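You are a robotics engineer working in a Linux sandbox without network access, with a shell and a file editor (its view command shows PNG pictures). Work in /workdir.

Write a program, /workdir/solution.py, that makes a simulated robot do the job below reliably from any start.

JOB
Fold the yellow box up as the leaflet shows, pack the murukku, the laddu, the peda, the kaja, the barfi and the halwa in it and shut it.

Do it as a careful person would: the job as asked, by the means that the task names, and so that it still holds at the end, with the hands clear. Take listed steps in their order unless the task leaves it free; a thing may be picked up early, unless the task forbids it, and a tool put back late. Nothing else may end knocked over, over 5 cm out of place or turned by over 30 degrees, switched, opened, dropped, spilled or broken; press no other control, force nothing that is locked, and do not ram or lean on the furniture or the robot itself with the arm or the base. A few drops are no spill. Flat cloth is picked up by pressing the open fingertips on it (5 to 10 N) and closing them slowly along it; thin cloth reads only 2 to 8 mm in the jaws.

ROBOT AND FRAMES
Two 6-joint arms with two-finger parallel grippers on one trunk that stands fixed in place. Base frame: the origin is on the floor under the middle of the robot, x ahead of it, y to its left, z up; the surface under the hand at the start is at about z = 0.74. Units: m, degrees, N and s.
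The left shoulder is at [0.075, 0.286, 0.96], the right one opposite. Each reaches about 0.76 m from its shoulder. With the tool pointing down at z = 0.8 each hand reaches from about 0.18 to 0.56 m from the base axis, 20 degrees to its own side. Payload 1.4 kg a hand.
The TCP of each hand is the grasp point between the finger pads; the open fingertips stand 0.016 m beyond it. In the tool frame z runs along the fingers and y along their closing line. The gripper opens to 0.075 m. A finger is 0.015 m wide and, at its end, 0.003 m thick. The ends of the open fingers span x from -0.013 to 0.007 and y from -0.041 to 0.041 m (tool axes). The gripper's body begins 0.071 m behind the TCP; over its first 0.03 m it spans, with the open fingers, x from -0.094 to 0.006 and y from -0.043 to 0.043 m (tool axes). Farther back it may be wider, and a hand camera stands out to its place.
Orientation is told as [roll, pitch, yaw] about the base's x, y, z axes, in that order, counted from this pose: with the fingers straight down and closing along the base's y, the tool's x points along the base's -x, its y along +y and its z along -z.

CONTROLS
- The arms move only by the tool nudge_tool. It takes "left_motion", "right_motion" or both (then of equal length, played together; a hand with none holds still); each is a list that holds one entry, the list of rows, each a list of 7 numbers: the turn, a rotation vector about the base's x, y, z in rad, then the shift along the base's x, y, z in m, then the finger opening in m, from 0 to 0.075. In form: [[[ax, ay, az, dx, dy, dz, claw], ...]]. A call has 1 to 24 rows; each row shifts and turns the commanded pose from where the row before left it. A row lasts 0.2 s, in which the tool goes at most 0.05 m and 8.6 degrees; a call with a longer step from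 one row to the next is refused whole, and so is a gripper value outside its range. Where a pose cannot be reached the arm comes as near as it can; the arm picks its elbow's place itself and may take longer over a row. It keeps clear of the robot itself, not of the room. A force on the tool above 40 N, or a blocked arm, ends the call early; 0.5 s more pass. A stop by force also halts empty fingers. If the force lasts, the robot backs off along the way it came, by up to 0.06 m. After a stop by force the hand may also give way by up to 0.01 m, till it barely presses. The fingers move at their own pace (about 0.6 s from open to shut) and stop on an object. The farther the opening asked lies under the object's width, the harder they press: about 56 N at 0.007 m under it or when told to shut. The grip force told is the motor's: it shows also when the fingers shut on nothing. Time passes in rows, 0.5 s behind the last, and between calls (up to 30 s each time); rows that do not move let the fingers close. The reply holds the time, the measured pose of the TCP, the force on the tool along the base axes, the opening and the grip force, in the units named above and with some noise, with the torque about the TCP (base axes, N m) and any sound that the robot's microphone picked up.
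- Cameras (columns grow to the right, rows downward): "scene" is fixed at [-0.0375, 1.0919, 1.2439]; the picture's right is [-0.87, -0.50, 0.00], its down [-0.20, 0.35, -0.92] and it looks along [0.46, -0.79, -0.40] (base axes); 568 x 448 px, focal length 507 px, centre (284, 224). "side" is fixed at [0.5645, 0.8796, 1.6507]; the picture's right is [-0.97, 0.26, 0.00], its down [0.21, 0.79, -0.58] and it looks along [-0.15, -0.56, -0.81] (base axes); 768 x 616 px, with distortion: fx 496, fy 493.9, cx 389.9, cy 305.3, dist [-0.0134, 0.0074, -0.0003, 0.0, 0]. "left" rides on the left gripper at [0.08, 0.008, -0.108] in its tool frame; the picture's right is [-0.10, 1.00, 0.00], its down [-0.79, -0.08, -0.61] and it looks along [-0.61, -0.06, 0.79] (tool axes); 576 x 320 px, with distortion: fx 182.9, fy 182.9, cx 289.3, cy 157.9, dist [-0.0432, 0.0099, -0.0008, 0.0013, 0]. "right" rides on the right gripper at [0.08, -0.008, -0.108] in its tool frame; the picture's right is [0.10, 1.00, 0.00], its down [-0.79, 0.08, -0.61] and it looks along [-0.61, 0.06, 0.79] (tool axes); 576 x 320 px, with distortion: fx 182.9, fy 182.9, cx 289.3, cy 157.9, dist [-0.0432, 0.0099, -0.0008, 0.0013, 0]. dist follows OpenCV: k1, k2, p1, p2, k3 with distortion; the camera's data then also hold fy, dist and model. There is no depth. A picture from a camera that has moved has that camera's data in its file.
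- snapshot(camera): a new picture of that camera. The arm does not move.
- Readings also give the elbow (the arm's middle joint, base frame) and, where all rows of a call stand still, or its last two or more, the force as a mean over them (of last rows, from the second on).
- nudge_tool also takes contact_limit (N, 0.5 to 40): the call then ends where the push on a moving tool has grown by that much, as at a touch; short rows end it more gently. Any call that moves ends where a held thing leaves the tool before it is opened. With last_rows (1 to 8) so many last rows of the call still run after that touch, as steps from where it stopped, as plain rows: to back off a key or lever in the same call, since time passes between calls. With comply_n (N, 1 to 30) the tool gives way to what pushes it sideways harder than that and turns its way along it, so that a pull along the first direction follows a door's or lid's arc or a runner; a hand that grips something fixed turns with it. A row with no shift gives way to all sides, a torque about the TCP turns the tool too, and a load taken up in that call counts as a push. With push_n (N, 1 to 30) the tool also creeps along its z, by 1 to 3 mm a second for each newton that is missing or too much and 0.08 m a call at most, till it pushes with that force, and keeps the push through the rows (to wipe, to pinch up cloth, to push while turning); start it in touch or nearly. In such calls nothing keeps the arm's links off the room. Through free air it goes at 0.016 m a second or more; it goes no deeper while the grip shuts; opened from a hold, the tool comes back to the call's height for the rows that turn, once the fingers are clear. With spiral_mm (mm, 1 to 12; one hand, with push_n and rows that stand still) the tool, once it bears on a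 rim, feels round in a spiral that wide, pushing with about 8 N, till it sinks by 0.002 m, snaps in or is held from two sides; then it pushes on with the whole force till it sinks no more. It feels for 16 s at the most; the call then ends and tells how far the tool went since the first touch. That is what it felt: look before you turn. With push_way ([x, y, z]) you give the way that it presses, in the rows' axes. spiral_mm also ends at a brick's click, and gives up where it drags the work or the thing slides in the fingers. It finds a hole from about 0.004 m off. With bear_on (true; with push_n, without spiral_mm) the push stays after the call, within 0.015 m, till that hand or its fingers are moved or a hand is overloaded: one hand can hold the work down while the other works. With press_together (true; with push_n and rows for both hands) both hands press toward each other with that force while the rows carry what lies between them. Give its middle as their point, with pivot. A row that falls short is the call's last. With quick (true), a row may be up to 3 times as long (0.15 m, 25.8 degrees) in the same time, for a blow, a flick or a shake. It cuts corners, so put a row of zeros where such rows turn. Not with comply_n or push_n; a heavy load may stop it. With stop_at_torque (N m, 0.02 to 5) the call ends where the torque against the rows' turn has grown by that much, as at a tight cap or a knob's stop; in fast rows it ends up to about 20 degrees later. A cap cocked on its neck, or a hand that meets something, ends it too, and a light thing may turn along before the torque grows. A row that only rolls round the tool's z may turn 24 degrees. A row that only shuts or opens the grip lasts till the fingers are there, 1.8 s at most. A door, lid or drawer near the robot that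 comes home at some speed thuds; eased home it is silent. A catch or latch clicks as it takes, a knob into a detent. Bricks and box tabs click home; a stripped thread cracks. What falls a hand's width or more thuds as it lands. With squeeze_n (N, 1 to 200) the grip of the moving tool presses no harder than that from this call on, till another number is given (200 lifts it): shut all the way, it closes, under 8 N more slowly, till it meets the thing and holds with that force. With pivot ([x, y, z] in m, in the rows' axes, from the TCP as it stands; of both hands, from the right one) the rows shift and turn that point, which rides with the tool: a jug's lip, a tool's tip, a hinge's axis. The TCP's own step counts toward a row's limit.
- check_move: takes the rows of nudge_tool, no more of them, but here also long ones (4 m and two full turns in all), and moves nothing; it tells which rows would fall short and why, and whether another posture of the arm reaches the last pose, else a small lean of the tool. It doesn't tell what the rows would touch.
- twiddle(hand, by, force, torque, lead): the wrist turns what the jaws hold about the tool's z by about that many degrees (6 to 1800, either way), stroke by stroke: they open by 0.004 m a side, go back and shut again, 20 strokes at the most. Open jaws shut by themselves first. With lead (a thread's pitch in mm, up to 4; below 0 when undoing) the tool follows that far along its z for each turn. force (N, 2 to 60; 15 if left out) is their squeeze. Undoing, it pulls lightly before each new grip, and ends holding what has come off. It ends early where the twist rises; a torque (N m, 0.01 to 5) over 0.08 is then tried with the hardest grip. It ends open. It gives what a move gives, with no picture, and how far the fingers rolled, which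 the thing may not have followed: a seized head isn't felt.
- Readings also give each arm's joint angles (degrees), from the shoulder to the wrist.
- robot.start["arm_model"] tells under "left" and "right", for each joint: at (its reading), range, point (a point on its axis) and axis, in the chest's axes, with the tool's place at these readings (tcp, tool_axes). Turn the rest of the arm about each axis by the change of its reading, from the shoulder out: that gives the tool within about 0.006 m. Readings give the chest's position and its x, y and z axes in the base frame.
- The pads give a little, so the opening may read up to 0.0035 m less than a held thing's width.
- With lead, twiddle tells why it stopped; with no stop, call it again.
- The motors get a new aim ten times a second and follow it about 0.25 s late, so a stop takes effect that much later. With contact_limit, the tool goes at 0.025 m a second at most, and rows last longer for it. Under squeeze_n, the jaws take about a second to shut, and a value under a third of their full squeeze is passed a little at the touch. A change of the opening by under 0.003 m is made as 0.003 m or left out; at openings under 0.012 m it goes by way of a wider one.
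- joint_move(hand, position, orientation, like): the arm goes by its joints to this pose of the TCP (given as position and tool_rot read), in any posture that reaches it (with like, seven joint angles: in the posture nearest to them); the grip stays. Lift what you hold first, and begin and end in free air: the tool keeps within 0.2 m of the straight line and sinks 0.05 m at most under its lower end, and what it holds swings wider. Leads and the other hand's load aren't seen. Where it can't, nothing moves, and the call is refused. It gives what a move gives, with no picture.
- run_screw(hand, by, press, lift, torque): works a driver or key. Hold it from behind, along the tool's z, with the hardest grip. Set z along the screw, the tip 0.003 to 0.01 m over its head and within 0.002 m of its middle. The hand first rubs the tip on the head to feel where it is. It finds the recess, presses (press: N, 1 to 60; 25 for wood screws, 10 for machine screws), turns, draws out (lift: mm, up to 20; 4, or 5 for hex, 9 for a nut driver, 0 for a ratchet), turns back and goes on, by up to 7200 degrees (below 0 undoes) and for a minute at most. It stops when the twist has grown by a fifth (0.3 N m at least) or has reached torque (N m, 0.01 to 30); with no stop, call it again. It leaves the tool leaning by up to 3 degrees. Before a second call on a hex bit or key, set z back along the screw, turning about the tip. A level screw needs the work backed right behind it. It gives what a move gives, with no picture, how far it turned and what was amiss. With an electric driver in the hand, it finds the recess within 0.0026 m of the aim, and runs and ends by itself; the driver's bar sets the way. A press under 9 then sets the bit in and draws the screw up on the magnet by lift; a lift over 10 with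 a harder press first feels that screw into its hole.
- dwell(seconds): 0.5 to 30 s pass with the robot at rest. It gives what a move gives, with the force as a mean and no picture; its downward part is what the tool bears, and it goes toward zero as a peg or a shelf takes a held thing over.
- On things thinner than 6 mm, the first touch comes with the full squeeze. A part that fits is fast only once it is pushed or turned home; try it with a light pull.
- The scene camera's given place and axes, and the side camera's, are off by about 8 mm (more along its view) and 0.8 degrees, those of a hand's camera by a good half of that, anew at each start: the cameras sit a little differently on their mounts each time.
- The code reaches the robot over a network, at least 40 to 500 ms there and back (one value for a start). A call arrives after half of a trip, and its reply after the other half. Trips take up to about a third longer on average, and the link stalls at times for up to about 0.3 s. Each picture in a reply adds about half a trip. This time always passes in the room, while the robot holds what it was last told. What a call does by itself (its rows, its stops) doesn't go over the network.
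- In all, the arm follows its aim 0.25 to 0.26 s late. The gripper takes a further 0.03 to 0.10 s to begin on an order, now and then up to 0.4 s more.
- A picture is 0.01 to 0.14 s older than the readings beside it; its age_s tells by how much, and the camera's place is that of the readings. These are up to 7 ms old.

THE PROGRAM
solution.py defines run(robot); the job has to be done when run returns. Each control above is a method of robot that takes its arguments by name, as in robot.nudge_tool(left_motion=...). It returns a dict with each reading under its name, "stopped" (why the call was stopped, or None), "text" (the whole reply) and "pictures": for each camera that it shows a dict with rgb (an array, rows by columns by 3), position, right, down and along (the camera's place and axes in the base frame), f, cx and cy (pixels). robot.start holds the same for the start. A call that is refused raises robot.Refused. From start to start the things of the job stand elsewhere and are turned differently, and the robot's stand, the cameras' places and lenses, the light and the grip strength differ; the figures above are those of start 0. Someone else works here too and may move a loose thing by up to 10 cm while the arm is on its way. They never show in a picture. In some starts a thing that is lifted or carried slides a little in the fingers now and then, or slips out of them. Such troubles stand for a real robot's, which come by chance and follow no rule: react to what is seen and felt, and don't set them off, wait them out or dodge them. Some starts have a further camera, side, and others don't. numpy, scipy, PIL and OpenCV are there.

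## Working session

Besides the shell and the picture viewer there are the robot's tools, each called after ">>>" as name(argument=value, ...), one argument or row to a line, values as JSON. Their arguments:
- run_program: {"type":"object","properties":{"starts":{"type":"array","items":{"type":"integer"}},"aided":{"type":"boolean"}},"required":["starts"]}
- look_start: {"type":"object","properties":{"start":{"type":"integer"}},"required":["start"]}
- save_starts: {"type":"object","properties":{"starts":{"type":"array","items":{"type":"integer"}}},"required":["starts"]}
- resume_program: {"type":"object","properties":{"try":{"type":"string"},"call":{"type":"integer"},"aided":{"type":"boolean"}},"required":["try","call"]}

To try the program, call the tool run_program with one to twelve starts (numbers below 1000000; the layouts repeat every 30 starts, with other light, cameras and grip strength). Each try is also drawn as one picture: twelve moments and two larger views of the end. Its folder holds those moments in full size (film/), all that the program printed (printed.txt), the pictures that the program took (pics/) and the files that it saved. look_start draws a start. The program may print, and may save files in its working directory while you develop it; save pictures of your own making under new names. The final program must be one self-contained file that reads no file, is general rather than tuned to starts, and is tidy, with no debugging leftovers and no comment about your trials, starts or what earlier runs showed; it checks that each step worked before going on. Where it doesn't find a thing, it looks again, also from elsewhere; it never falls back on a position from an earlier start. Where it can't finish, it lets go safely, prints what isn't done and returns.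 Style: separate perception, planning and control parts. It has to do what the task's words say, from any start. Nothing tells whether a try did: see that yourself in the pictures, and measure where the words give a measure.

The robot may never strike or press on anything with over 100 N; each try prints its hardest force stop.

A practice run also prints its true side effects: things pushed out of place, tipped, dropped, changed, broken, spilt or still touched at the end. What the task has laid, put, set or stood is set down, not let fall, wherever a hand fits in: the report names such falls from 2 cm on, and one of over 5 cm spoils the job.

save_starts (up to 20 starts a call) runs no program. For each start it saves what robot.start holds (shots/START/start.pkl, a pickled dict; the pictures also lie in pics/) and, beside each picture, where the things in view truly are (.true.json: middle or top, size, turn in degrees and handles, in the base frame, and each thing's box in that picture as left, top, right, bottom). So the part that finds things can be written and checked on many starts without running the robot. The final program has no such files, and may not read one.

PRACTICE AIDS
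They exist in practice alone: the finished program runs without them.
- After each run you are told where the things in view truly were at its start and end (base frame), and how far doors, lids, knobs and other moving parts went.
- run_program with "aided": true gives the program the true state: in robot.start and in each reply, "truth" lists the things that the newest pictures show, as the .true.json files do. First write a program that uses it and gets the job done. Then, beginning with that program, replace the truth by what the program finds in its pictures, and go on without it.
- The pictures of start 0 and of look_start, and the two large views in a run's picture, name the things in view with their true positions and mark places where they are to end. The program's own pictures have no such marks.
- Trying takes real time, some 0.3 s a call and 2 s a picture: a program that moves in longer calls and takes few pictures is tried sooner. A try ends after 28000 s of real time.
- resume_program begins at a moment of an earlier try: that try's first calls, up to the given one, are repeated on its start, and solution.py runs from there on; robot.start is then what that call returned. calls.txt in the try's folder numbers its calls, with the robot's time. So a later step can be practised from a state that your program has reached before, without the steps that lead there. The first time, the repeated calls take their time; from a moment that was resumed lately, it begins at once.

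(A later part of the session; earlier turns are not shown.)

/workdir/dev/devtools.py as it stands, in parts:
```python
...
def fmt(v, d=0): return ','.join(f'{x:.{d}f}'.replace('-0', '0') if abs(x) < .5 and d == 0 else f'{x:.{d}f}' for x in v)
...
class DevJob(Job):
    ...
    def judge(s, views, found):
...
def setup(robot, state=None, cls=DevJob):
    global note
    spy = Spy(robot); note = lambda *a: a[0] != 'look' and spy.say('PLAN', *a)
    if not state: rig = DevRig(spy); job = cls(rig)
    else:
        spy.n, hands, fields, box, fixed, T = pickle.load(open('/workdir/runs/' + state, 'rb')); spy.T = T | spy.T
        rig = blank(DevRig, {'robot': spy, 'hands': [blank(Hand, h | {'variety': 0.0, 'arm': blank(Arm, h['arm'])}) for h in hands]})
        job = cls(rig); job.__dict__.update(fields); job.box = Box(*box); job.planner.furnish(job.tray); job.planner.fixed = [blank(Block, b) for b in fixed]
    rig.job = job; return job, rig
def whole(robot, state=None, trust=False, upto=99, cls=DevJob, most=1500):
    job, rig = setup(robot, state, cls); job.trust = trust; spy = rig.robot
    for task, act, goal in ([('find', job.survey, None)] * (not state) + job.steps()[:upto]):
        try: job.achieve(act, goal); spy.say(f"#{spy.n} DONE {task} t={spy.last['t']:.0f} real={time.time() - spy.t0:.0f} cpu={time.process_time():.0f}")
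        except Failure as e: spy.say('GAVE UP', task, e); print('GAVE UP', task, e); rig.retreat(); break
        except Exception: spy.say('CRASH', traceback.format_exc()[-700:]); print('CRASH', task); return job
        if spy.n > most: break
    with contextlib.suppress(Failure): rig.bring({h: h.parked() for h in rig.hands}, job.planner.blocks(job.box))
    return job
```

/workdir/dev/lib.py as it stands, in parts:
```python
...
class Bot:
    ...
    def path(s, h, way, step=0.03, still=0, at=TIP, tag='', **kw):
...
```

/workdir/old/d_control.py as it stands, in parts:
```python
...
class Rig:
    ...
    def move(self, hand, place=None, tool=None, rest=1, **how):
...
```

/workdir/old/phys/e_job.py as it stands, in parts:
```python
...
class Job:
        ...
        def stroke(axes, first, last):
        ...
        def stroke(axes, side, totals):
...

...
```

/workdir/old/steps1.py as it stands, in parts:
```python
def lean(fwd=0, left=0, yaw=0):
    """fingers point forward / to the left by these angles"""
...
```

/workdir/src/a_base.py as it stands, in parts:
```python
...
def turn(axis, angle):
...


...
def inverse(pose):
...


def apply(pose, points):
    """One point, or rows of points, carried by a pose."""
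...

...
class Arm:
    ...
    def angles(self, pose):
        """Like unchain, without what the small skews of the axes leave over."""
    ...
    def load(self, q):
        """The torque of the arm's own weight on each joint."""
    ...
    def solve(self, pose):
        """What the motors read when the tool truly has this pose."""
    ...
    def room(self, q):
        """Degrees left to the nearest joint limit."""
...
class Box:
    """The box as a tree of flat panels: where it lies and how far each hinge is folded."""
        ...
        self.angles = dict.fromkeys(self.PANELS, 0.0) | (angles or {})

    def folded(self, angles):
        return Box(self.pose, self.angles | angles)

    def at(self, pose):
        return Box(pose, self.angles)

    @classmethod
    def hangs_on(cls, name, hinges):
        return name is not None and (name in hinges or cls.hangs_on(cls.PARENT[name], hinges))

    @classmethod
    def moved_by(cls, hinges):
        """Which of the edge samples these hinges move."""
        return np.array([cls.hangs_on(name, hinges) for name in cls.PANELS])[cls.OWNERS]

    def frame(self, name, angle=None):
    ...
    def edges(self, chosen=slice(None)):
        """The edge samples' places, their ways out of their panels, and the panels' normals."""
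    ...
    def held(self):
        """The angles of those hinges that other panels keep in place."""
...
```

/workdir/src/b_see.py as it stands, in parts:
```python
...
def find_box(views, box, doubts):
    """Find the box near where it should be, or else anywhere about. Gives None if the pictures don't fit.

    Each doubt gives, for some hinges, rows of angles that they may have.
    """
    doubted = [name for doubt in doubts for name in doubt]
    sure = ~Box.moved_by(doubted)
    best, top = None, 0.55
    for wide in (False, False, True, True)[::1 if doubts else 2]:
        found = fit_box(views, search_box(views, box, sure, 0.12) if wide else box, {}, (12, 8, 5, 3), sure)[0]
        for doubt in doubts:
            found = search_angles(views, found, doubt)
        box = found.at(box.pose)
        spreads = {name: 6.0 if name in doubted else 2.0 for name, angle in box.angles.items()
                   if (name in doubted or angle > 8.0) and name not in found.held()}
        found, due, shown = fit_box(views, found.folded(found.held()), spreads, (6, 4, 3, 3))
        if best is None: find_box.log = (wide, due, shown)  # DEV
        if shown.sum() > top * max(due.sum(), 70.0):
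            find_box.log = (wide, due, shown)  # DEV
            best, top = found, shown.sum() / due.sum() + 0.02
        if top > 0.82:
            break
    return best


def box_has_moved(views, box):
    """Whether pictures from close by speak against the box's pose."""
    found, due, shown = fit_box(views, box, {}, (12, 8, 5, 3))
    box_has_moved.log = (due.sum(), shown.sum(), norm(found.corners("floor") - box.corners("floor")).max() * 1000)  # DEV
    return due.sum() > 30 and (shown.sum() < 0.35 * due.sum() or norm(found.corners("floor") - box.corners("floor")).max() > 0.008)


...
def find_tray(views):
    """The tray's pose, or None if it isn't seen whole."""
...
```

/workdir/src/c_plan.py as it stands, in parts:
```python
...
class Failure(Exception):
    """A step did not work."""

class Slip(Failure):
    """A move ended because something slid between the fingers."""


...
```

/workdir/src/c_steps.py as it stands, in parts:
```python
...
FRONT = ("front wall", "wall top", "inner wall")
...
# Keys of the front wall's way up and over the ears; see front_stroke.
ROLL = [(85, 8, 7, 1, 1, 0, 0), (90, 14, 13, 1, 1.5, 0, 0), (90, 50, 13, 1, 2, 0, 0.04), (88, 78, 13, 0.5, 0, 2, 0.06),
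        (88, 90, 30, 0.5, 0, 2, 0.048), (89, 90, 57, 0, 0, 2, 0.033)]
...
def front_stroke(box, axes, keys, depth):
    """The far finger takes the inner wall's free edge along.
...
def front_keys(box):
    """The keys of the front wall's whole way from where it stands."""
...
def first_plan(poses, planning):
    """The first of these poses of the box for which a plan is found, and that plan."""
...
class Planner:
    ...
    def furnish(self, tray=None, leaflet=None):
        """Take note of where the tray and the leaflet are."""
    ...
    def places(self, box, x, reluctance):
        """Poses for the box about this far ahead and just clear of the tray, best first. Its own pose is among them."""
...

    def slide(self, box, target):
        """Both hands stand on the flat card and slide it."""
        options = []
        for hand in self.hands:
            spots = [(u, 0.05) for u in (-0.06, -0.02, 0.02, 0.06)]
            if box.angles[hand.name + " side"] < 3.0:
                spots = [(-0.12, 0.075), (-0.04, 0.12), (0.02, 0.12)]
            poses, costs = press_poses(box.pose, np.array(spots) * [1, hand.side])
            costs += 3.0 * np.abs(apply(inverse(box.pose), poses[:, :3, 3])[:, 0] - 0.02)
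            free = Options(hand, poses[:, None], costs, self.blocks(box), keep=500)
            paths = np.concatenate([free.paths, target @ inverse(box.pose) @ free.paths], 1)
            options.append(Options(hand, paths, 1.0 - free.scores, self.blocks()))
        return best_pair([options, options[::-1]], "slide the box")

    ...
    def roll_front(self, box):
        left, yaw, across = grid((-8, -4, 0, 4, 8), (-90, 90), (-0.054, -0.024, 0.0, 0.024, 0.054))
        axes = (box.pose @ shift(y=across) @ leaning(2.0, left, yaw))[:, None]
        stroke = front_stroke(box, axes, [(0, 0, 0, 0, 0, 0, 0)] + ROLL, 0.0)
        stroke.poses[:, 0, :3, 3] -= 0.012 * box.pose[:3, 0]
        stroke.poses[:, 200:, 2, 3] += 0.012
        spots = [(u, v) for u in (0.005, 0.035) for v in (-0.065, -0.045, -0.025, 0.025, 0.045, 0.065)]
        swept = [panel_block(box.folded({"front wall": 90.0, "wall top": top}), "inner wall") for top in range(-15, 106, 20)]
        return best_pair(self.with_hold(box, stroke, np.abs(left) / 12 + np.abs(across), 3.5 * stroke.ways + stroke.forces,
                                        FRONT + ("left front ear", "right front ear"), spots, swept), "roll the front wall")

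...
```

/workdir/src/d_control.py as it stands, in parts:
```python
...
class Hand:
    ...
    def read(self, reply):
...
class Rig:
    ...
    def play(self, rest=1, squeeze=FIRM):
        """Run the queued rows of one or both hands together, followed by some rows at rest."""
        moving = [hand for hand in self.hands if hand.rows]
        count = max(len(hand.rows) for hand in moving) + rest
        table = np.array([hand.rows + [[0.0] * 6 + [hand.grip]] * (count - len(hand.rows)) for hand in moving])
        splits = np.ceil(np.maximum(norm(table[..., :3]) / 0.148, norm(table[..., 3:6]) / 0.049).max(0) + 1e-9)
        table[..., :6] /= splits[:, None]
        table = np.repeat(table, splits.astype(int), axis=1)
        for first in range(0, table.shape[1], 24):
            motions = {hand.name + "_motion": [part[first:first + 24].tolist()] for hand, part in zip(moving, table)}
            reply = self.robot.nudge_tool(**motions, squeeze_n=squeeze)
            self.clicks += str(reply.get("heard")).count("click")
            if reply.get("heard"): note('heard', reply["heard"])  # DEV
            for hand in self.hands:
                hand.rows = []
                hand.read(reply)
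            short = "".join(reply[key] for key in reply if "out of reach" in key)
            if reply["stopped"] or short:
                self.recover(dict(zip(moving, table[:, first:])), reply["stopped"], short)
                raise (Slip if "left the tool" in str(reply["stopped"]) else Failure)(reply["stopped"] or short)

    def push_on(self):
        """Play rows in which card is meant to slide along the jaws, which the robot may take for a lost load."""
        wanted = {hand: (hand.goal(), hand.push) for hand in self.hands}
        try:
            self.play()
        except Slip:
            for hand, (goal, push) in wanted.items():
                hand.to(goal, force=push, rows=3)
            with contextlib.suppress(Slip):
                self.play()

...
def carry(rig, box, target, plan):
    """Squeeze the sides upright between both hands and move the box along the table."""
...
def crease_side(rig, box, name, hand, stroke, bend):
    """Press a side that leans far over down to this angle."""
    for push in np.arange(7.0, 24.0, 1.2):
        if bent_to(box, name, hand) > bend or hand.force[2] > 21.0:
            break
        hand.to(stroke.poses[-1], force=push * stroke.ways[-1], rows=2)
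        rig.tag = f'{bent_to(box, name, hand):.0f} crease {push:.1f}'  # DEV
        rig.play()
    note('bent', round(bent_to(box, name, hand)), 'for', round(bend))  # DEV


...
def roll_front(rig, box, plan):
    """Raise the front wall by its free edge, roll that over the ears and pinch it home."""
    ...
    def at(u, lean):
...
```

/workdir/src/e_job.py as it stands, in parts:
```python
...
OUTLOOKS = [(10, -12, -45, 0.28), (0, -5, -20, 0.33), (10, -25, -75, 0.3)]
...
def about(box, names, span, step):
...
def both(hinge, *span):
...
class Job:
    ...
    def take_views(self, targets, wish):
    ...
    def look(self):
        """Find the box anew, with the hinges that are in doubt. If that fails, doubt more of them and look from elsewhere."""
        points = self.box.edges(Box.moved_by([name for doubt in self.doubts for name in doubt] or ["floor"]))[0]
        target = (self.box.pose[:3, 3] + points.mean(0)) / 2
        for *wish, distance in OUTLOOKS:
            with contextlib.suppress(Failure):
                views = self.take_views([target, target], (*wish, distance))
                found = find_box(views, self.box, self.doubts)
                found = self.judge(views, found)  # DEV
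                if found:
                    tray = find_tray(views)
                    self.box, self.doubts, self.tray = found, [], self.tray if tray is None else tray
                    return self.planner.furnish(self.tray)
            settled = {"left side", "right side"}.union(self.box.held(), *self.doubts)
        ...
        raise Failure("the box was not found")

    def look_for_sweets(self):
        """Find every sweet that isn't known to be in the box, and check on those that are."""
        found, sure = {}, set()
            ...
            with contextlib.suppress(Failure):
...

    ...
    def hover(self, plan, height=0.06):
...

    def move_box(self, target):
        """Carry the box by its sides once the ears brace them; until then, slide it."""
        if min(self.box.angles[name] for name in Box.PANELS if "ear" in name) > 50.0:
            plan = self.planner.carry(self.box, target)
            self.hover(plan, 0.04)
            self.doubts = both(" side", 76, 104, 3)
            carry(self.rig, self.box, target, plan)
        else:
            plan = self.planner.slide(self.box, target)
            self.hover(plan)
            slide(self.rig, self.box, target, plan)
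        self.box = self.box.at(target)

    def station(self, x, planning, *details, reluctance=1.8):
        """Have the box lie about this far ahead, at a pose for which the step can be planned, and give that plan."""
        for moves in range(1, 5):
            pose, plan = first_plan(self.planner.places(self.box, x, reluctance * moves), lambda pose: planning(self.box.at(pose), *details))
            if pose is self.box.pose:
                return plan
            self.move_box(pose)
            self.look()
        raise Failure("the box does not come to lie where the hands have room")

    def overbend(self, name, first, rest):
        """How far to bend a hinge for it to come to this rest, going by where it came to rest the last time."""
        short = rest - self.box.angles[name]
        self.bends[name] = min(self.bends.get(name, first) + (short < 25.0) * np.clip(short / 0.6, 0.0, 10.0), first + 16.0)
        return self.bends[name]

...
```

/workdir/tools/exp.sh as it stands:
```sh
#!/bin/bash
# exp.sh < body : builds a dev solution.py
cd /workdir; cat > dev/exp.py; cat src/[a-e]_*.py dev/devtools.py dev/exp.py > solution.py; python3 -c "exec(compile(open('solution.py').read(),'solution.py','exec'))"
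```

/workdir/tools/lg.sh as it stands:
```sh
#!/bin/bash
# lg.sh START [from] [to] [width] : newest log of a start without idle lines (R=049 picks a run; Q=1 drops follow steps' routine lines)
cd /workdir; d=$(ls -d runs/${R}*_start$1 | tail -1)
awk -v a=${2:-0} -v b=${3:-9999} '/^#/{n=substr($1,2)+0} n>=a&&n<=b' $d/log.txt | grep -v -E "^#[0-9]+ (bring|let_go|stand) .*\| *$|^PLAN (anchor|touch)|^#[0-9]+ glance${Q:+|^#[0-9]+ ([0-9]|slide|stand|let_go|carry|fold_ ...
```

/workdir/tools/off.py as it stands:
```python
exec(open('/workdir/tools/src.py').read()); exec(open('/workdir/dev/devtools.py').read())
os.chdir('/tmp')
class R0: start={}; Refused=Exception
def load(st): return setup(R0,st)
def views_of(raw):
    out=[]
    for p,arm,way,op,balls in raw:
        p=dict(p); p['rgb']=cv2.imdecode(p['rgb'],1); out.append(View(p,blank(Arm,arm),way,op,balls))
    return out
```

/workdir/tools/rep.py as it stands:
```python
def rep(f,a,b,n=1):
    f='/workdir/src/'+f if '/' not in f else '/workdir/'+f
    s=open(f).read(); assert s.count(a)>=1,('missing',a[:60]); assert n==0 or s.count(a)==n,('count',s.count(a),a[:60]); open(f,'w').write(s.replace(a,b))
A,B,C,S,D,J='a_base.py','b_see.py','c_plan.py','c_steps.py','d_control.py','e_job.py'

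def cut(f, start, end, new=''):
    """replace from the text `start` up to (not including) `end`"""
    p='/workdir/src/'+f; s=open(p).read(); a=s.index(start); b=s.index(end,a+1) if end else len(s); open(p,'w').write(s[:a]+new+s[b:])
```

```bash
cd /workdir; python3 - <<'E'
exec(open('/workdir/tools/rep.py').read())
rep(C,'''class Slip(Failure):
    """A move ended because something slid between the fingers."""''','''class Hitch(Failure):
    """A move ended early but gently: something slid between the fingers, or a pose was not quite in reach."""''')
rep(D,'''                raise (Slip if "left the tool" in str(reply["stopped"]) else Failure)(reply["stopped"] or short)''',
'''                gentle = not reply["stopped"] or "left the tool" in reply["stopped"]
                raise (Hitch if gentle else Failure)(reply["stopped"] or short)''')
rep(D,'''        """Play rows in which card is meant to slide along the jaws, which the robot may take for a lost load."""''',
'''        """Play a piece of a stroke. The card is meant to slide along the jaws, so a hitch is no reason to end the stroke."""''')
rep(D,'except Slip:','except Hitch:')
rep(D,'suppress(Slip)','suppress(Hitch)')
rep(D,''' crease {push:.1f}'  # DEV
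        rig.play()''',''' crease {push:.1f}'  # DEV
        rig.push_on()''')
rep(B,'''Gives None if the pictures don't fit.
''','''Gives it and the share of its outline that fits.
''')
rep(B,'''    best, top = None, 0.55
    for wide''','''    best, top = box, 0.0
    for wide''')
cut(B,'''        if best is None: find_box.log''','''def box_has_moved''','''        share = shown.sum() / max(due.sum(), 70.0)
        if top == 0.0 or share > top + 0.02: find_box.log = (wide, due, shown)  # DEV
        if share > top + 0.02:
            best, top = found, share
        if top > 0.8:
            break
    return best, top


''')
cut(J,'''        """Find the box anew, with the hinges''','''    def look_for_sweets''','''        """Find the box anew, with the hinges that are in doubt. If it fits poorly, doubt more of them and look from elsewhere."""
        points = self.box.edges(Box.moved_by([name for doubt in self.doubts for name in doubt] or ["floor"]))[0]
        target = (self.box.pose[:3, 3] + points.mean(0)) / 2
        best, top, tray = None, 0.55, None
        for wish in OUTLOOKS:
            with contextlib.suppress(Failure):
                views = self.take_views([target, target], wish)
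                found, share = find_box(views, self.box, self.doubts)
                self.judge(views, found)  # DEV
                if share > top:
                    best, top, tray = found, share, find_tray(views)
            if top > 0.75:
                break
            settled = {"left side", "right side"}.union(self.box.held(), *self.doubts)
            self.doubts = self.doubts + [about(self.box, [name], 40, 4) for name, angle in self.box.angles.items() if abs(angle) > 8.0 and name not in settled]
        if best is None:
            raise Failure("the box was not found")
        self.box, self.doubts, self.tray = best, [], self.tray if tray is None else tray
        self.planner.furnish(self.tray)

''')
cut(J,'''    def move_box(self, target):''','''    def overbend''','''    def move_box(self, target):
        plan = self.planner.move(self.box, target)
        if self.box.braced():
            self.hover(plan, 0.04)
            self.doubts = both(" side", 76, 104, 3)
            carry(self.rig, self.box, target, plan)
        else:
            self.hover(plan)
            slide(self.rig, self.box, target, plan)
        self.box = self.box.at(target)

    def station(self, x, planning, *details, reluctance=1.8):
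        """Have the box lie about this far ahead, at a pose for which the step can be planned, and give that plan."""
        def plan_at(pose):
            plan = planning(self.box.at(pose), *details)
            if pose is not self.box.pose:
                self.planner.move(self.box, pose)
            return plan

        for moves in range(1, 5):
            pose, plan = first_plan(self.planner.places(self.box, x, reluctance * moves), plan_at)
            if pose is self.box.pose:
                return plan
            self.move_box(pose)
            self.look()
        raise Failure("the box does not come to lie where the hands have room")

''')
rep(S,'''    def slide(self, box, target):''','''    def move(self, box, target):
        return self.carry(box, target) if box.braced() else self.slide(box, target)

    def slide(self, box, target):''')
rep(A,'''    @classmethod
    def hangs_on(''','''    def braced(self):
        """Whether the ears stiffen the sides enough for the box to be carried between two hands."""
        return min(self.angles[name] for name in self.PANELS if name.endswith("ear")) > 50.0

    @classmethod
    def hangs_on(''')
E
sed -n '/^def cut/,$p' tools/rep.py; grep -n "def box_has_moved\|def look_for_sweets\|def overbend" src/*.py; grep -n "find_box" tools/*.py dev/*.py | cut -c1-160
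```

```text
def cut(f, start, end, new=''):
    """replace from the text `start` up to (not including) `end`"""
    p='/workdir/src/'+f; s=open(p).read(); a=s.index(start); b=s.index(end,a+1) if end else len(s); open(p,'w').write(s[:a]+new+s[b:])
src/b_see.py:257:def box_has_moved(views, box):
src/e_job.py:143:    def look_for_sweets(self):
src/e_job.py:213:    def overbend(self, name, first, rest):
tools/dry.py:30:        g['find_box']=lambda v,b,d:b; g['box_has_moved']=lambda v,b:False; Job.survey(s)
tools/looks.py:1:"""looks.py pattern... : re-run find_box on saved looks, print errors vs truth (only the bad unless V=1)"""
tools/looks.py:9:    found=find_box(views,Box(pose,angles),doubts); wide,due,shown=find_box.log; doubted=[n for d in doubts for n in d]
tools/show.py:8:    found=Box(P if P is not None else pose,angles|A) if 'truth' in sys.argv or not doubts else find_box(views,Box(pose,angles),doubts[0]) or Box
dev/devtools.py:61:        spy = s.rig.robot; P, A = s.truth(); s.dump('look', views, (s.box.pose, s.box.angles), s.doubts); wide, due, shown = find_box.log
```

```bash
cd /workdir; sed -i "s/g\['find_box'\]=lambda v,b,d:b;/g['find_box']=lambda v,b,d:(b,1.0);/" tools/dry.py; sed -i 's/found=find_box(views,Box(pose,angles),doubts);/found=find_box(views,Box(pose,angles),doubts)[0];/' tools/looks.py; sed -i 's/find_box(views,Box(pose,angles),doubts\[0\]) or/find_box(views,Box(pose,angles),doubts[0])[0] or/' tools/show.py; sed -n '/^def front_stroke/,/^def lid_course/p' src/c_steps.py; tools/exp.sh <<'E'
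def run(robot): whole(robot, most=1100, trust=True)
E
timeout 400 python3 tools/dry.py 4 2>&1 | tail -8 | cut -c1-200
```

```text
def front_stroke(box, axes, keys, depth):
    """The far finger takes the inner wall's free edge along.

    Each key holds the angles of the front wall, the wall top and the inner wall, the force along the card,
    the shares of the push that go across the card and straight down, and the opening.
    """
    totals = np.array(keys)[:, :3].sum(1)
    angles = np.arange(totals[0], totals[-1] + 0.5)
    *folds, inward, normal, down, grips = (np.interp(angles, totals, column) for column in zip(*keys))
    flap = box.folded(dict(zip(FRONT, folds))).frame("inner wall")
    across = (inverse(box.pose) @ axes)[..., 1, 3:]
    points = (apply(flap, [0.05, 0.0, -CARD / 2]) + 0.003 * (np.abs(across) > 0.036) * flap[:, :3, 0] + across * box.pose[:3, 1]
              - depth * np.where(angles[:, None] < 90, Z, flap[:, :3, 0])
              - (grips / 2 + np.interp(angles, (170, 190), (0.004, 0.0)))[:, None] * box.pose[:3, 0])
    return Stroke(placed(axes, points + bulge(axes, -Z) * Z), normal[:, None] * flap[:, :3, 2] - down[:, None] * Z,
                  -inward[:, None] * flap[:, :3, 0], grips)


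def front_keys(box):
    """The keys of the front wall's whole way from where it stands."""
    wall, top, inner = (box.angles[name] for name in FRONT)
    flat = wall + top + inner < 60.0
    keys = [(wall, top, inner, 7 * flat, 0, 0, 0), (wall + 20, top + 7, inner + 7, 4 * flat, 1, 0, 0)]
    return keys + [key for key in ROLL if sum(key[:3]) > sum(keys[1][:3]) + 5.0 and key[1] > min(top, 80.0)]


def lid_course(box, totals):
4 calls 356 t 789 cpu 73 365,184,0 420,172,0 365,172,0 460,172,0 340,132,0
```

```bash
cd /workdir; python3 - <<'E'
exec(open('/workdir/tools/rep.py').read())
cut(S,'ROLL = [','BITE =','''ROLL = [(85, 8, 7, 1, 1, 0, 0, 0), (90, 14, 13, 1, 1.5, 0, 0, 0), (90, 50, 13, 1, 2, 0, 0.04, 0), (88, 78, 13, 0.5, 0, 2, 0.06, 0),
        (88, 90, 30, 0.5, 0, 2, 0.048, 0), (89, 90, 57, 0, 0, 2, 0.033, 0)]
# Once the wall top is creased it no longer takes the front wall along, so the near finger has to push that upright.
ROLL_CREASED = [(70, 76, 26, 0, 0.5, 0.5, 0.052, 18), (88, 72, 22, -2.5, 0, 1, 0.042, 18), (88, 90, 30, -2, 0, 2, 0.042, 4), ROLL[-1]]
''')
rep(S,'''straight down, and the opening.''','''straight down, the opening and the hand's lean.''')
rep(S,'''*folds, inward, normal, down, grips = (''','''*folds, inward, normal, down, grips, lean = (''')
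rep(S,'''    across = (inverse(box.pose) @ axes)[..., 1, 3:]
    points = (apply(flap, [0.05''','''    across, tilt = (inverse(box.pose) @ axes)[..., 1, 3:], box.pose @ turn(-Y, lean)
    axes = tilt @ inverse(box.pose) @ axes
    points = (apply(flap, [0.05''')
rep(S,'''(0.004, 0.0)))[:, None] * box.pose[:3, 0])''','''(0.004, 0.0)))[:, None] * tilt[:, :3, 0])''')
cut(S,'''    flat = wall + top + inner < 60.0''','''def lid_course''','''    if top > 35.0:
        inner = min(inner, 160.0 - wall - top)
        return [(wall, top, inner, 0, 0, 0, 0, 0), (wall + 5, top + 5, inner, 0, 1, 0, 0, 0)] + ROLL_CREASED
    flat = wall + top + inner < 60.0
    keys = [(wall, top, inner, 7 * flat, 0, 0, 0, 0), (wall + 20, top + 7, inner + 7, 4 * flat, 1, 0, 0, 0)]
    return keys + [key for key in ROLL if sum(key[:3]) > sum(keys[1][:3]) + 5.0 and key[1] > top]


''')
rep(S,'''[(0, 0, 0, 0, 0, 0, 0)] + ROLL''','''[(0,) * 8] + ROLL''')
E
tools/exp.sh <<'E'
def run(robot): whole(robot, most=1100, trust=True)
E
python3 - <<'E'
exec(open('/workdir/tools/off.py').read())
job,rig=load('067_start8/state357.pkl')
plan=job.planner.roll_front(job.box)
(worker,path),_=plan.items()
for ang in ((50,52,28),(52,55,50),(45,50,15)):
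    box=job.box.folded(dict(zip(FRONT,ang)))
    st=front_stroke(box,path[0],front_keys(box),0.016)
    I=inverse(box.pose)
    print(ang,len(st.poses))
    print(' '.join(f"{k}:{fmt((I@st.poses[k])[[0,2],3]*1000)} g{st.grips[k]*1000:.0f} l{np.degrees(np.arcsin((I@st.poses[k])[0,2])):.0f} |" for k in range(0,len(st.poses),6)))
    print('room', worker.arm.room(worker.arm.solve(st.poses)).min())
E
```

```text
(50, 52, 28) 107
0:-99,77 g0 l2 | 6:-94,76 g0 l2 | 12:-90,74 g3 l3 | 18:-89,71 g13 l6 | 24:-89,68 g23 l10 | 30:-90,63 g32 l13 | 36:-90,58 g42 l17 | 42:-90,52 g52 l20 | 48:-76,51 g46 l20 | 54:-66,48 g42 l19 | 60:-65,45 g42 l16 | 66:-66,42 g42 l12 | 72:-68,39 g42 l9 | 78:-69,36 g42 l6 | 84:-70,32 g40 l5 | 90:-71,29 g38 l4 | 96:-72,27 g36 l3 | 102:-74,24 g34 l3 |
room 38.18492563543786
(52, 55, 50) 80
0:-86,64 g0 l2 | 6:-82,62 g0 l2 | 12:-84,59 g21 l9 | 18:-83,52 g49 l20 | 24:-69,50 g43 l20 | 30:-66,47 g42 l17 | 36:-66,44 g42 l14 | 42:-67,40 g42 l11 | 48:-68,37 g42 l8 | 54:-69,34 g41 l6 | 60:-70,31 g39 l5 | 66:-72,28 g37 l4 | 72:-73,25 g35 l3 | 78:-75,23 g33 l2 |
room 39.89087996907777
(45, 50, 15) 127
0:-115,80 g0 l2 | 6:-108,80 g0 l2 | 12:-104,80 g2 l3 | 18:-101,79 g8 l5 | 24:-99,77 g14 l7 | 30:-97,74 g20 l9 | 36:-95,71 g26 l11 | 42:-94,68 g32 l13 | 48:-92,63 g38 l15 | 54:-91,59 g44 l17 | 60:-91,54 g50 l19 | 66:-81,52 g48 l20 | 72:-66,49 g42 l20 | 78:-66,46 g42 l17 | 84:-66,43 g42 l14 | 90:-67,40 g42 l10 | 96:-69,37 g42 l7 | 102:-70,33 g41 l5 | 108:-71,30 g39 l5 | 114:-72,28 g37 l4 | 120:-73,25 g35 l3 | 126:-75,23 g33 l2 |
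room 38.35318379697822
```

```bash
cd /workdir; sed -i 's/(70, 76, 26, 0, 0.5, 0.5, 0.052, 18)/(70, 76, 26, 0, 0.5, 0.5, 0.064, 18)/' src/c_steps.py; tools/exp.sh <<'E'
def run(robot):
    if robot.start['t'] > 5: whole(robot, state='067_start8/state357.pkl', trust=True, upto=7, most=460)
    else: whole(robot, most=1100, trust=True)
E
```

```text
(no output)
```

>>> resume_program(
  try="067_start8",
  call=357,
  aided=true,
)

```text
start 8: the program ran to its end; ended at 723 s after 1 calls; force stops 0; side effects: none; picture: runs/068_start8/film.png
truly, at the start (base frame, m): yellow box middle [0.361, 0.054, 0.741], turned -96.0 degrees; murukku middle [0.359, -0.191, 0.753], turned -108.0 degrees; yellow box inside top [0.362, 0.054, 0.743], turned -96.0 degrees; laddu middle [0.354, -0.28, 0.761], turned -101.0 degrees; peda middle [0.445, -0.196, 0.753], turned -94.0 degrees; kaja middle [0.44, -0.285, 0.753], turned -87.0 degrees; barfi middle [0.531, -0.201, 0.753], turned -80.0 degrees; halwa middle [0.526, -0.29, 0.754], turned -73.0 degrees; yellow box right front ear middle [0.236, -0.055, 0.741], turned to -0.0 degrees (shut 90.0, open 0.0); yellow box front wall middle [0.249, 0.066, 0.741], turned to -0.0 degrees (shut 90.0, open 0.0); yellow box wall top middle [0.22, 0.069, 0.741], turned to -0.0 degrees (shut 90.0, open 0.0); yellow box right side middle [0.348, -0.067, 0.741], turned to 0.0 degrees (shut 90.0, open 0.0); yellow box inner wall middle [0.192, 0.072, 0.741], turned to -0.0 degrees (shut 90.0, open 0.0); pink tray middle [0.443, -0.241, 0.747], turned -93.0 degrees; yellow box left front ear middle [0.262, 0.188, 0.741], turned to -0.0 degrees (shut 90.0, open 0.0); yellow box right back ear middle [0.459,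 -0.079, 0.741], turned to 0.0 degrees (shut 90.0, open 0.0)
truly, at the end (base frame, m): yellow box middle [0.439, 0.039, 0.742], turned -92.0 degrees; murukku middle [0.359, -0.191, 0.753], turned -108.0 degrees; yellow box inside top [0.44, 0.039, 0.743], turned -92.0 degrees; laddu middle [0.354, -0.28, 0.761], turned -101.0 degrees; peda middle [0.445, -0.196, 0.753], turned -94.0 degrees; kaja middle [0.44, -0.285, 0.753], turned -87.0 degrees; barfi middle [0.531, -0.201, 0.753], turned -80.0 degrees; halwa middle [0.526, -0.29, 0.754], turned -73.0 degrees; yellow box left side middle [0.442, 0.136, 0.767], turned to 90.0 degrees (shut 90.0, open 0.0); yellow box inner wall middle [0.336, 0.043, 0.807], turned to 21.5 degrees (shut 90.0, open 0.0); yellow box right front ear middle [0.352, -0.025, 0.767], turned to 87.2 degrees (shut 90.0, open 0.0); yellow box left front ear middle [0.356, 0.109, 0.767], turned to 87.2 degrees (shut 90.0, open 0.0); yellow box left back ear middle [0.526, 0.104, 0.767], turned to 85.6 degrees (shut 90.0, open 0.0); yellow box wall top middle [0.32, 0.043, 0.784], turned to 55.1 degrees (shut 90.0, open 0.0); yellow box front wall middle [0.335, 0.043, 0.761], turned to 49.7 degrees (shut 90.0, open 0.0); yellow box right side middle [0.435, -0.057, 0.767], turned to 90.0 degrees (shut 90.0, open 0.0)
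truly, parts that move: yellow box right front ear turns from 90 (shut) to 0 (open) degrees: -0 at the start, -59.7 to 161.2 on the way, 87.2 at the end; yellow box front wall turns from 90 (shut) to 0 (open) degrees: -0 at the start, -0 to 90.5 on the way, 49.7 at the end; yellow box wall top turns from 90 (shut) to 0 (open) degrees: -0 at the start, -0 to 97.3 on the way, 55.1 at the end; yellow box right side turns from 90 (shut) to 0 (open) degrees: 0 at the start, 0 to 155.8 on the way, 90 at the end; yellow box inner wall turns from 90 (shut) to 0 (open) degrees: -0 at the start, -0 to 47.2 on the way, 21.5 at the end; yellow box left front ear turns from 90 (shut) to 0 (open) degrees: -0 at the start, -68.1 to 166.3 on the way, 87.2 at the end; yellow box right back ear turns from 90 (shut) to 0 (open) degrees: 0 at the start, -59.6 to 162.6 on the way, 87.5 at the end; yellow box left side turns from 90 (shut) to 0 (open) degrees: 0 at the start, 0 to 158.4 on the way, 90 at the end
CRASH fold the right back ear
```

```bash
cd /workdir; tail -20 runs/068_start8/log.txt | cut -c1-200
```

```text
#357 DONE fold the right front ear t=717 real=0 cpu=1
#357 DONE fold the left front ear t=717 real=0 cpu=1
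PLAN fold the right back ear r17:0.93 l139:0.98 gap 44
PLAN move the box l0:0.99 r0:0.99 gap 56
PLAN move the box l0:0.99 r0:0.99 gap 56
CRASH ^^^^^^^^^^^^^^^^^^^^^^^^^^^^^^^^^^^^^^^^^^^^^^^^^^^^^^^^^^
  File "solution.py", line 2013, in approach
    self.rig.bring({hand: hand.parked() for hand in self.rig.hands} | goals, self.planner.blocks(self.box))
    ~~~~~~~~~~~~~~^^^^^^^^^^^^^^^^^^^^^^^^^^^^^^^^^^^^^^^^^^^^^^^^^^^^^^^^^^^^^^^^^^^^^^^^^^^^^^^^^^^^^^^^^
  File "solution.py", line 1538, in bring
    self.play(0, squeeze)
    ~~~~~~~~~^^^^^^^^^^^^
  File "solution.py", line 2235, in play
    try: Rig.play(s, rest, squeeze)
         ~~~~~~~~^^^^^^^^^^^^^^^^^^
  File "solution.py", line 1487, in play
    self.clicks += str(reply.get("heard")).count("click")
    ^^^^^^^^^^^
AttributeError: 'DevRig' object has no attribute 'clicks'
```

```bash
cd /workdir; sed -i "s/rig = blank(DevRig, {'robot': spy, /rig = blank(DevRig, {'robot': spy, 'clicks': 0, /; s/def whole(robot, state=None, trust=False, upto=99,/def whole(robot, state=None, trust=False, first=0, upto=99,/; s/job.steps()\[:upto\]/job.steps()[first:upto]/" dev/devtools.py; tools/exp.sh <<'E'
def run(robot):
    if robot.start['t'] > 5: whole(robot, state='067_start8/state357.pkl', trust=True, first=6, upto=7, most=460)
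    else: whole(robot, most=1100, trust=True)
E
```

```text
(no output)
```

>>> resume_program(
  try="067_start8",
  call=357,
  aided=true,
)

```text
start 8: the program ran to its end; ended at 786 s after 31 calls; force stops 0; side effects: none; picture: runs/069_start8/film.png
truly, at the start (base frame, m): yellow box middle [0.361, 0.054, 0.741], turned -96.0 degrees; murukku middle [0.359, -0.191, 0.753], turned -108.0 degrees; yellow box inside top [0.362, 0.054, 0.743], turned -96.0 degrees; laddu middle [0.354, -0.28, 0.761], turned -101.0 degrees; peda middle [0.445, -0.196, 0.753], turned -94.0 degrees; kaja middle [0.44, -0.285, 0.753], turned -87.0 degrees; barfi middle [0.531, -0.201, 0.753], turned -80.0 degrees; halwa middle [0.526, -0.29, 0.754], turned -73.0 degrees; yellow box right front ear middle [0.236, -0.055, 0.741], turned to -0.0 degrees (shut 90.0, open 0.0); yellow box front wall middle [0.249, 0.066, 0.741], turned to -0.0 degrees (shut 90.0, open 0.0); yellow box wall top middle [0.22, 0.069, 0.741], turned to -0.0 degrees (shut 90.0, open 0.0); yellow box right side middle [0.348, -0.067, 0.741], turned to 0.0 degrees (shut 90.0, open 0.0); yellow box inner wall middle [0.192, 0.072, 0.741], turned to -0.0 degrees (shut 90.0, open 0.0); pink tray middle [0.443, -0.241, 0.747], turned -93.0 degrees; yellow box left front ear middle [0.262, 0.188, 0.741], turned to -0.0 degrees (shut 90.0, open 0.0); yellow box right back ear middle [0.459, -0.079, 0.741], turned to 0.0 degrees (shut 90.0, open 0.0)
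truly, at the end (base frame, m): yellow box middle [0.437, 0.04, 0.742], turned -92.0 degrees; murukku middle [0.359, -0.191, 0.753], turned -108.0 degrees; yellow box inside top [0.439, 0.04, 0.743], turned -92.0 degrees; laddu middle [0.354, -0.28, 0.761], turned -101.0 degrees; peda middle [0.445, -0.196, 0.753], turned -94.0 degrees; kaja middle [0.44, -0.285, 0.753], turned -87.0 degrees; barfi middle [0.531, -0.201, 0.753], turned -80.0 degrees; halwa middle [0.526, -0.29, 0.754], turned -73.0 degrees; dishcloth middle [0.356, -0.547, 0.759], its own corners [[0.314, -0.524, 0.741], [0.311, -0.603, 0.747], [0.453, -0.594, 0.742], [0.5, -0.472, 0.741]], 27% lying open; pink tray middle [0.443, -0.241, 0.747], turned -93.0 degrees; yellow box left front ear middle [0.356, 0.109, 0.767], turned to 89.6 degrees (shut 90.0, open 0.0); yellow box left side middle [0.44, 0.136, 0.767], turned to 90.1 degrees (shut 90.0, open 0.0); yellow box wall top middle [0.354, 0.042, 0.793], turned to 86.9 degrees (shut 90.0, open 0.0); snack box leaflet middle [0.621, 0.518, 0.873], turned -98.0 degrees; yellow box front wall middle [0.351, 0.042, 0.767], turned to 89.5 degrees (shut 90.0, open 0.0); yellow box inner wall middle [0.358, 0.042, 0.768], turned to 92.3 degrees (shut 90.0, open 0.0)
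truly, parts that move: yellow box right front ear turns from 90 (shut) to 0 (open) degrees: -0 at the start, -0 to 87.2 on the way, 87.2 at the end; yellow box front wall turns from 90 (shut) to 0 (open) degrees: -0 at the start, -0 to 90.5 on the way, 89.5 at the end; yellow box wall top turns from 90 (shut) to 0 (open) degrees: -0 at the start, -0 to 97.3 on the way, 86.9 at the end; yellow box right side turns from 90 (shut) to 0 (open) degrees: 0 at the start, 0 to 90.1 on the way, 90.1 at the end; yellow box inner wall turns from 90 (shut) to 0 (open) degrees: -0 at the start, -0 to 108.6 on the way, 92.3 at the end; yellow box left front ear turns from 90 (shut) to 0 (open) degrees: -0 at the start, -0 to 90 on the way, 89.6 at the end; yellow box right back ear turns from 90 (shut) to 0 (open) degrees: 0 at the start, 0 to 87.5 on the way, 87.4 at the end; yellow box left side turns from 90 (shut) to 0 (open) degrees: 90 at the start, 89.8 to 90.1 on the way, 90.1 at the end
```

```bash
cd /workdir; R=069 tools/lg.sh 8 357 400 190 | grep -v "bring\|glance"
```

```text
#363 hold_down r 35,-45,6 e -1,0,0 F 2,1,13
#364 roll_front l -100,54,76 e -1,-1,1 F -3,1,-1 r 35,-45,6 e -1,0,0 F 1,1,16 | ls=90
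#365 22/106 t2.0 l -92,54,69 e -3,2,-3 F 2,-1,0 g23 | fw=57 iw=24 lfe=88 wt=68
#366 42/106 t1.5 l -96,54,51 e -3,2,-3 F 1,-1,1 g64 | fw=61 iw=28 wt=79
#367 48/106 t1.5 l -79,54,50 e 1,0,1 F -2,1,1 g52 | fw=68 wt=76
#368 57/106 t1.5 l -66,54,47 e 1,0,1 F -3,1,1 g43 | fw=89 iw=26 lfe=90 wt=69
#369 82/106 t1.7 l -70,54,34 e 5,-1,0 F -3,2,3 g40 | fw=90 iw=31 wt=89
#370 106/106 t1.8 l -75,54,23 e 5,-1,5 F -1,1,6 g32 | fw=88 iw=41 wt=96
#371 106/106 t2.7 l -75,54,23 e 5,-1,4 F 0,0,6 g32 | iw=42 wt=97
#372 106/106 t3.5 l -75,54,23 e 5,-1,1 F 1,1,6 g32 | iw=45
#373 106/106 t3.9 l -75,54,23 e 5,-1,-2 F 0,0,5 g32 | iw=47
#374 pinch_home l -81,54,11 e 7,-1,2 F 3,0,2 g23 | fw=89 iw=63 wt=96
#375 pinch_home l -81,54,11 e 3,-1,3 F 4,-1,0 g14 | iw=99 wt=73
#376 pinch_home l -83,54,11 e 3,-1,4 F 0,0,1 g10 | fw=90 iw=109 wt=70
#377 pinch_home l -83,54,11 e 2,-1,3 F -5,2,2 g9 | iw=103 wt=77
#378 pinch_home l -81,54,11 e 1,-1,4 F 7,-2,3 g15 | 438,39,-2 t1 bw=-2 iw=106 wt=72
PLAN heard click, click
#379 pinch_home l -83,54,11 e 1,-2,3 F -1,3,1 g9 | 437,40,-2 bw=0 iw=94 rbe=87 wt=87
#380 pinch_home l -83,54,11 e 0,-1,3 F -6,1,1 g9 | iw=93 wt=88
#381 roll_front l -83,54,81 e 2,0,1 F 0,-1,-1 g60 r 35,-45,6 e -2,0,0 F 0,1,15 | iw=92 wt=87
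#386 LOOK 360/371 441,41,-2 e 0,0,1 lbe=82(-4) rbe=86(-1)
#386 DONE roll the front wall over t=778 real=84 cpu=5
```

>>> run_program(
  starts=[20,21,22,23,24,25,26,27,28,29,4,19],
  aided=true,
)

```text
start 20: the program ran to its end; ended at 1028 s after 502 calls; force stops 0; side effects: none; picture: runs/070_start20/film.png
truly, at the start (base frame, m): yellow box middle [0.348, 0.247, 0.741], turned -88.0 degrees; murukku middle [0.395, -0.01, 0.753], turned -96.0 degrees; yellow box inside top [0.349, 0.247, 0.743], turned -88.0 degrees; laddu middle [0.409, -0.098, 0.761], turned -89.0 degrees; peda middle [0.48, 0.004, 0.753], turned -82.0 degrees; kaja middle [0.494, -0.085, 0.753], turned -75.0 degrees; barfi middle [0.565, 0.018, 0.753], turned -68.0 degrees; halwa middle [0.579, -0.071, 0.754], turned -61.0 degrees; yellow box right side middle [0.352, 0.125, 0.741], turned to 0.0 degrees (shut 90.0, open 0.0); yellow box front wall middle [0.235, 0.244, 0.741], turned to -0.0 degrees (shut 90.0, open 0.0); yellow box right front ear middle [0.239, 0.122, 0.741], turned to -0.0 degrees (shut 90.0, open 0.0); yellow box back wall middle [0.46, 0.251, 0.741], turned to -0.0 degrees (shut 90.0, open 0.0); yellow box right back ear middle [0.463, 0.129, 0.741], turned to 0.0 degrees (shut 90.0, open 0.0); yellow box wall top middle [0.207, 0.243, 0.741], turned to -0.0 degrees (shut 90.0, open 0.0); yellow box inner wall middle [0.178, 0.242, 0.741], turned to -0.0 degrees (shut 90.0, open 0.0); dishcloth middle [0.406, -0.347, 0.759], its own corners [[0.364, -0.324, 0.741], [0.361, -0.403, 0.747], [0.503, -0.394, 0.742], [0.55, -0.272, 0.741]], 27% lying open
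truly, at the end (base frame, m): yellow box middle [0.553, 0.186, 0.748], turned 178.0 degrees; murukku middle [0.365, -0.005, 0.753], turned -66.0 degrees; yellow box inside top [0.553, 0.184, 0.75], turned 178.0 degrees; laddu middle [0.372, -0.096, 0.761], turned -95.0 degrees; peda middle [0.398, 0.028, 0.758], turned -59.0 degrees; kaja middle [0.407, -0.108, 0.755], turned -20.0 degrees; barfi middle [0.369, -0.053, 0.753], turned -81.0 degrees; halwa middle [0.451, -0.117, 0.754], turned -38.0 degrees; dishcloth middle [0.406, -0.347, 0.759], its own corners [[0.364, -0.324, 0.741], [0.361, -0.403, 0.747], [0.503, -0.394, 0.742], [0.55, -0.272, 0.741]], 27% lying open; yellow box right front ear middle [0.486, 0.271, 0.77], turned to 93.5 degrees (shut 90.0, open 0.0); yellow box right side middle [0.454, 0.191, 0.772], turned to 85.2 degrees (shut 90.0, open 0.0); yellow box inner wall middle [0.556, 0.305, 0.81], turned to 58.0 degrees (shut 90.0, open 0.0); yellow box wall top middle [0.557, 0.309, 0.784], turned to 0.1 degrees (shut 90.0, open 0.0); yellow box front wall middle [0.557, 0.29, 0.762], turned to 50.4 degrees (shut 90.0, open 0.0); yellow box right back ear middle [0.479, 0.107, 0.779], turned to 90.0 degrees (shut 90.0, open 0.0); yellow box lid flap middle [0.541, -0.135, 0.77], turned to 0.3 degrees (shut 90.0, open 0.0)
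truly, parts that move: yellow box right side turns from 90 (shut) to 0 (open) degrees: 0 at the start, 0 to 159 on the way, 85.2 at the end; yellow box front wall turns from 90 (shut) to 0 (open) degrees: -0 at the start, -0 to 91.7 on the way, 50.4 at the end; yellow box right front ear turns from 90 (shut) to 0 (open) degrees: -0 at the start, -71.3 to 168.3 on the way, 93.5 at the end; yellow box back wall turns from 90 (shut) to 0 (open) degrees: -0 at the start, -1.7 to 19 on the way, 2.8 at the end; yellow box right back ear turns from 90 (shut) to 0 (open) degrees: 0 at the start, -71.3 to 157.3 on the way, 90 at the end; yellow box wall top turns from 90 (shut) to 0 (open) degrees: -0 at the start, -0 to 69.7 on the way, 0.1 at the end; yellow box inner wall turns from 90 (shut) to 0 (open) degrees: -0 at the start, -0 to 123.9 on the way, 58 at the end; yellow box left side turns from 90 (shut) to 0 (open) degrees: 0 at the start, 0 to 158.4 on the way, 91.9 at the end
GAVE UP roll the front wall over the box was not found

start 21: the program ran to its end; ended at 1181 s after 565 calls; force stops 0; side effects: none; picture: runs/070_start21/film.png
truly, at the start (base frame, m): yellow box middle [0.395, 0.086, 0.741], turned -68.0 degrees; murukku middle [0.444, -0.145, 0.753], turned -105.0 degrees; yellow box inside top [0.397, 0.087, 0.743], turned -68.0 degrees; laddu middle [0.444, -0.235, 0.761], turned -98.0 degrees; peda middle [0.53, -0.145, 0.753], turned -91.0 degrees; kaja middle [0.53, -0.235, 0.753], turned -84.0 degrees; barfi middle [0.616, -0.145, 0.753], turned -77.0 degrees; halwa middle [0.616, -0.235, 0.754], turned -70.0 degrees; yellow box front wall middle [0.292, 0.043, 0.741], turned to -0.0 degrees (shut 90.0, open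 0.0); yellow box wall top middle [0.265, 0.032, 0.741], turned to -0.0 degrees (shut 90.0, open 0.0); yellow box inner wall middle [0.239, 0.022, 0.741], turned to -0.0 degrees (shut 90.0, open 0.0); yellow box left front ear middle [0.245, 0.156, 0.741], turned to -0.0 degrees (shut 90.0, open 0.0); yellow box right front ear middle [0.338, -0.07, 0.741], turned to -0.0 degrees (shut 90.0, open 0.0); yellow box left side middle [0.349, 0.199, 0.741], turned to 0.0 degrees (shut 90.0, open 0.0); dishcloth middle [0.456, -0.497, 0.759], its own corners [[0.414, -0.474, 0.741], [0.411, -0.553, 0.747], [0.553, -0.544, 0.742], [0.6, -0.422, 0.741]], 27% lying open; yellow box right side middle [0.442, -0.027, 0.741], turned to 0.0 degrees (shut 90.0, open 0.0)
truly, at the end (base frame, m): yellow box middle [0.45, 0.072, 0.742], turned -89.0 degrees; murukku middle [0.445, -0.144, 0.753], turned -104.0 degrees; yellow box inside top [0.452, 0.072, 0.743], turned -89.0 degrees; laddu middle [0.444, -0.235, 0.761], turned -98.0 degrees; peda middle [0.53, -0.145, 0.753], turned -91.0 degrees; kaja middle [0.53, -0.235, 0.753], turned -84.0 degrees; barfi middle [0.616, -0.145, 0.753], turned -77.0 degrees; halwa middle [0.616, -0.235, 0.754], turned -70.0 degrees; dishcloth middle [0.456, -0.497, 0.759], its own corners [[0.414, -0.474, 0.741], [0.411, -0.553, 0.747], [0.553, -0.544, 0.742], [0.6, -0.422, 0.741]], 27% lying open; yellow box left front ear middle [0.366, 0.137, 0.766], turned to 89.0 degrees (shut 90.0, open 0.0); yellow box left side middle [0.449, 0.167, 0.767], turned to 91.9 degrees (shut 90.0, open 0.0); yellow box inner wall middle [0.355, 0.071, 0.796], turned to 65.8 degrees (shut 90.0, open 0.0); yellow box wall top middle [0.331, 0.07, 0.784], turned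 to 44.2 degrees (shut 90.0, open 0.0); yellow box front wall middle [0.347, 0.07, 0.761], turned to 50.2 degrees (shut 90.0, open 0.0); pink tray middle [0.53, -0.19, 0.747], turned -90.0 degrees; yellow box left back ear middle [0.535, 0.14, 0.766], turned to 84.9 degrees (shut 90.0, open 0.0)
truly, parts that move: yellow box front wall turns from 90 (shut) to 0 (open) degrees: -0 at the start, -0 to 90.6 on the way, 50.2 at the end; yellow box wall top turns from 90 (shut) to 0 (open) degrees: -0 at the start, -0 to 77.5 on the way, 44.2 at the end; yellow box inner wall turns from 90 (shut) to 0 (open) degrees: -0 at the start, -0 to 111.5 on the way, 65.8 at the end; yellow box left front ear turns from 90 (shut) to 0 (open) degrees: -0 at the start, -69.7 to 171.5 on the way, 89 at the end; yellow box right front ear turns from 90 (shut) to 0 (open) degrees: -0 at the start, -74.6 to 158.2 on the way, 88.5 at the end; yellow box left side turns from 90 (shut) to 0 (open) degrees: 0 at the start, 0 to 158.4 on the way, 91.9 at the end; yellow box right side turns from 90 (shut) to 0 (open) degrees: 0 at the start, 0 to 160 on the way, 91.8 at the end; yellow box left back ear turns from 90 (shut) to 0 (open) degrees: 0 at the start, -69.7 to 160.5 on the way, 84.9 at the end
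Trying again: row 1 (row 1: the arm would meet the other arm; short by 0.009 m and 4.0 degrees)
Trying again: stopped in row 7 (left hand): the arm was blocked; the commanded pose is now the measured one
Trying again: stopped in row 7 (left hand): the arm was blocked; the commanded pose is now the measured one
GAVE UP roll the front wall over it did not work, though tried again and again

start 22: the program ran to its end; ended at 1262 s after 572 calls; force stops 0; side effects: none; picture: runs/070_start22/film.png
truly, at the start (base frame, m): yellow box middle [0.445, 0.159, 0.741], turned -80.0 degrees; murukku middle [0.456, -0.091, 0.753], turned -106.0 degrees; yellow box inside top [0.446, 0.16, 0.743], turned -80.0 degrees; laddu middle [0.454, -0.181, 0.761], turned -99.0 degrees; peda middle [0.542, -0.093, 0.753], turned -92.0 degrees; kaja middle [0.54, -0.183, 0.753], turned -85.0 degrees; barfi middle [0.628, -0.095, 0.753], turned -78.0 degrees; halwa middle [0.625, -0.185, 0.754], turned -71.0 degrees; yellow box inner wall middle [0.278, 0.131, 0.741], turned to -0.0 degrees (shut 90.0, open 0.0); yellow box wall top middle [0.306, 0.135, 0.741], turned to -0.0 degrees (shut 90.0, open 0.0); yellow box front wall middle [0.334, 0.14, 0.741], turned to -0.0 degrees (shut 90.0, open 0.0); pink tray middle [0.541, -0.138, 0.747], turned -91.0 degrees; yellow box right front ear middle [0.355, 0.02, 0.741], turned to -0.0 degrees (shut 90.0, open 0.0); yellow box left front ear middle [0.313, 0.26, 0.741], turned to -0.0 degrees (shut 90.0, open 0.0); yellow box right side middle [0.466, 0.039, 0.741], turned to 0.0 degrees (shut 90.0, open 0.0); dishcloth middle [0.456, -0.447, 0.759], its own corners [[0.414, -0.424, 0.741], [0.411, -0.503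, 0.747], [0.553, -0.494, 0.742], [0.6, -0.372, 0.741]], 27% lying open
truly, at the end (base frame, m): yellow box middle [0.331, 0.089, 0.741], turned -92.0 degrees; murukku middle [0.297, 0.032, 0.752], turned -57.0 degrees; yellow box inside top [0.332, 0.089, 0.743], turned -92.0 degrees; laddu middle [0.368, 0.032, 0.76], turned -45.0 degrees; peda middle [0.303, 0.142, 0.752], turned -55.0 degrees; kaja middle [0.3, 0.09, 0.752], turned -64.0 degrees; barfi middle [0.373, 0.143, 0.752], turned -42.0 degrees; halwa middle [0.372, 0.086, 0.753], turned -31.0 degrees; dishcloth middle [0.456, -0.447, 0.759], its own corners [[0.414, -0.424, 0.741], [0.411, -0.503, 0.747], [0.553, -0.494, 0.742], [0.6, -0.372, 0.741]], 27% lying open; yellow box left side middle [0.334, 0.185, 0.767], turned to 89.9 degrees (shut 90.0, open 0.0); yellow box left lid wing middle [0.338, 0.181, 0.769], turned to 88.0 degrees (shut 90.0, open 0.0); yellow box left front ear middle [0.25, 0.159, 0.767], turned to 89.6 degrees (shut 90.0, open 0.0); yellow box left back ear middle [0.416, 0.154, 0.767], turned to 89.5 degrees (shut 90.0, open 0.0); yellow box wall top middle [0.247, 0.091, 0.793], turned to 82.2 degrees (shut 90.0, open 0.0); yellow box lid middle [0.337, 0.088, 0.789], turned to 93.8 degrees (shut 90.0, open 0.0); yellow box inner wall middle [0.251, 0.091, 0.768], turned to 97.0 degrees (shut 90.0, open 0.0)
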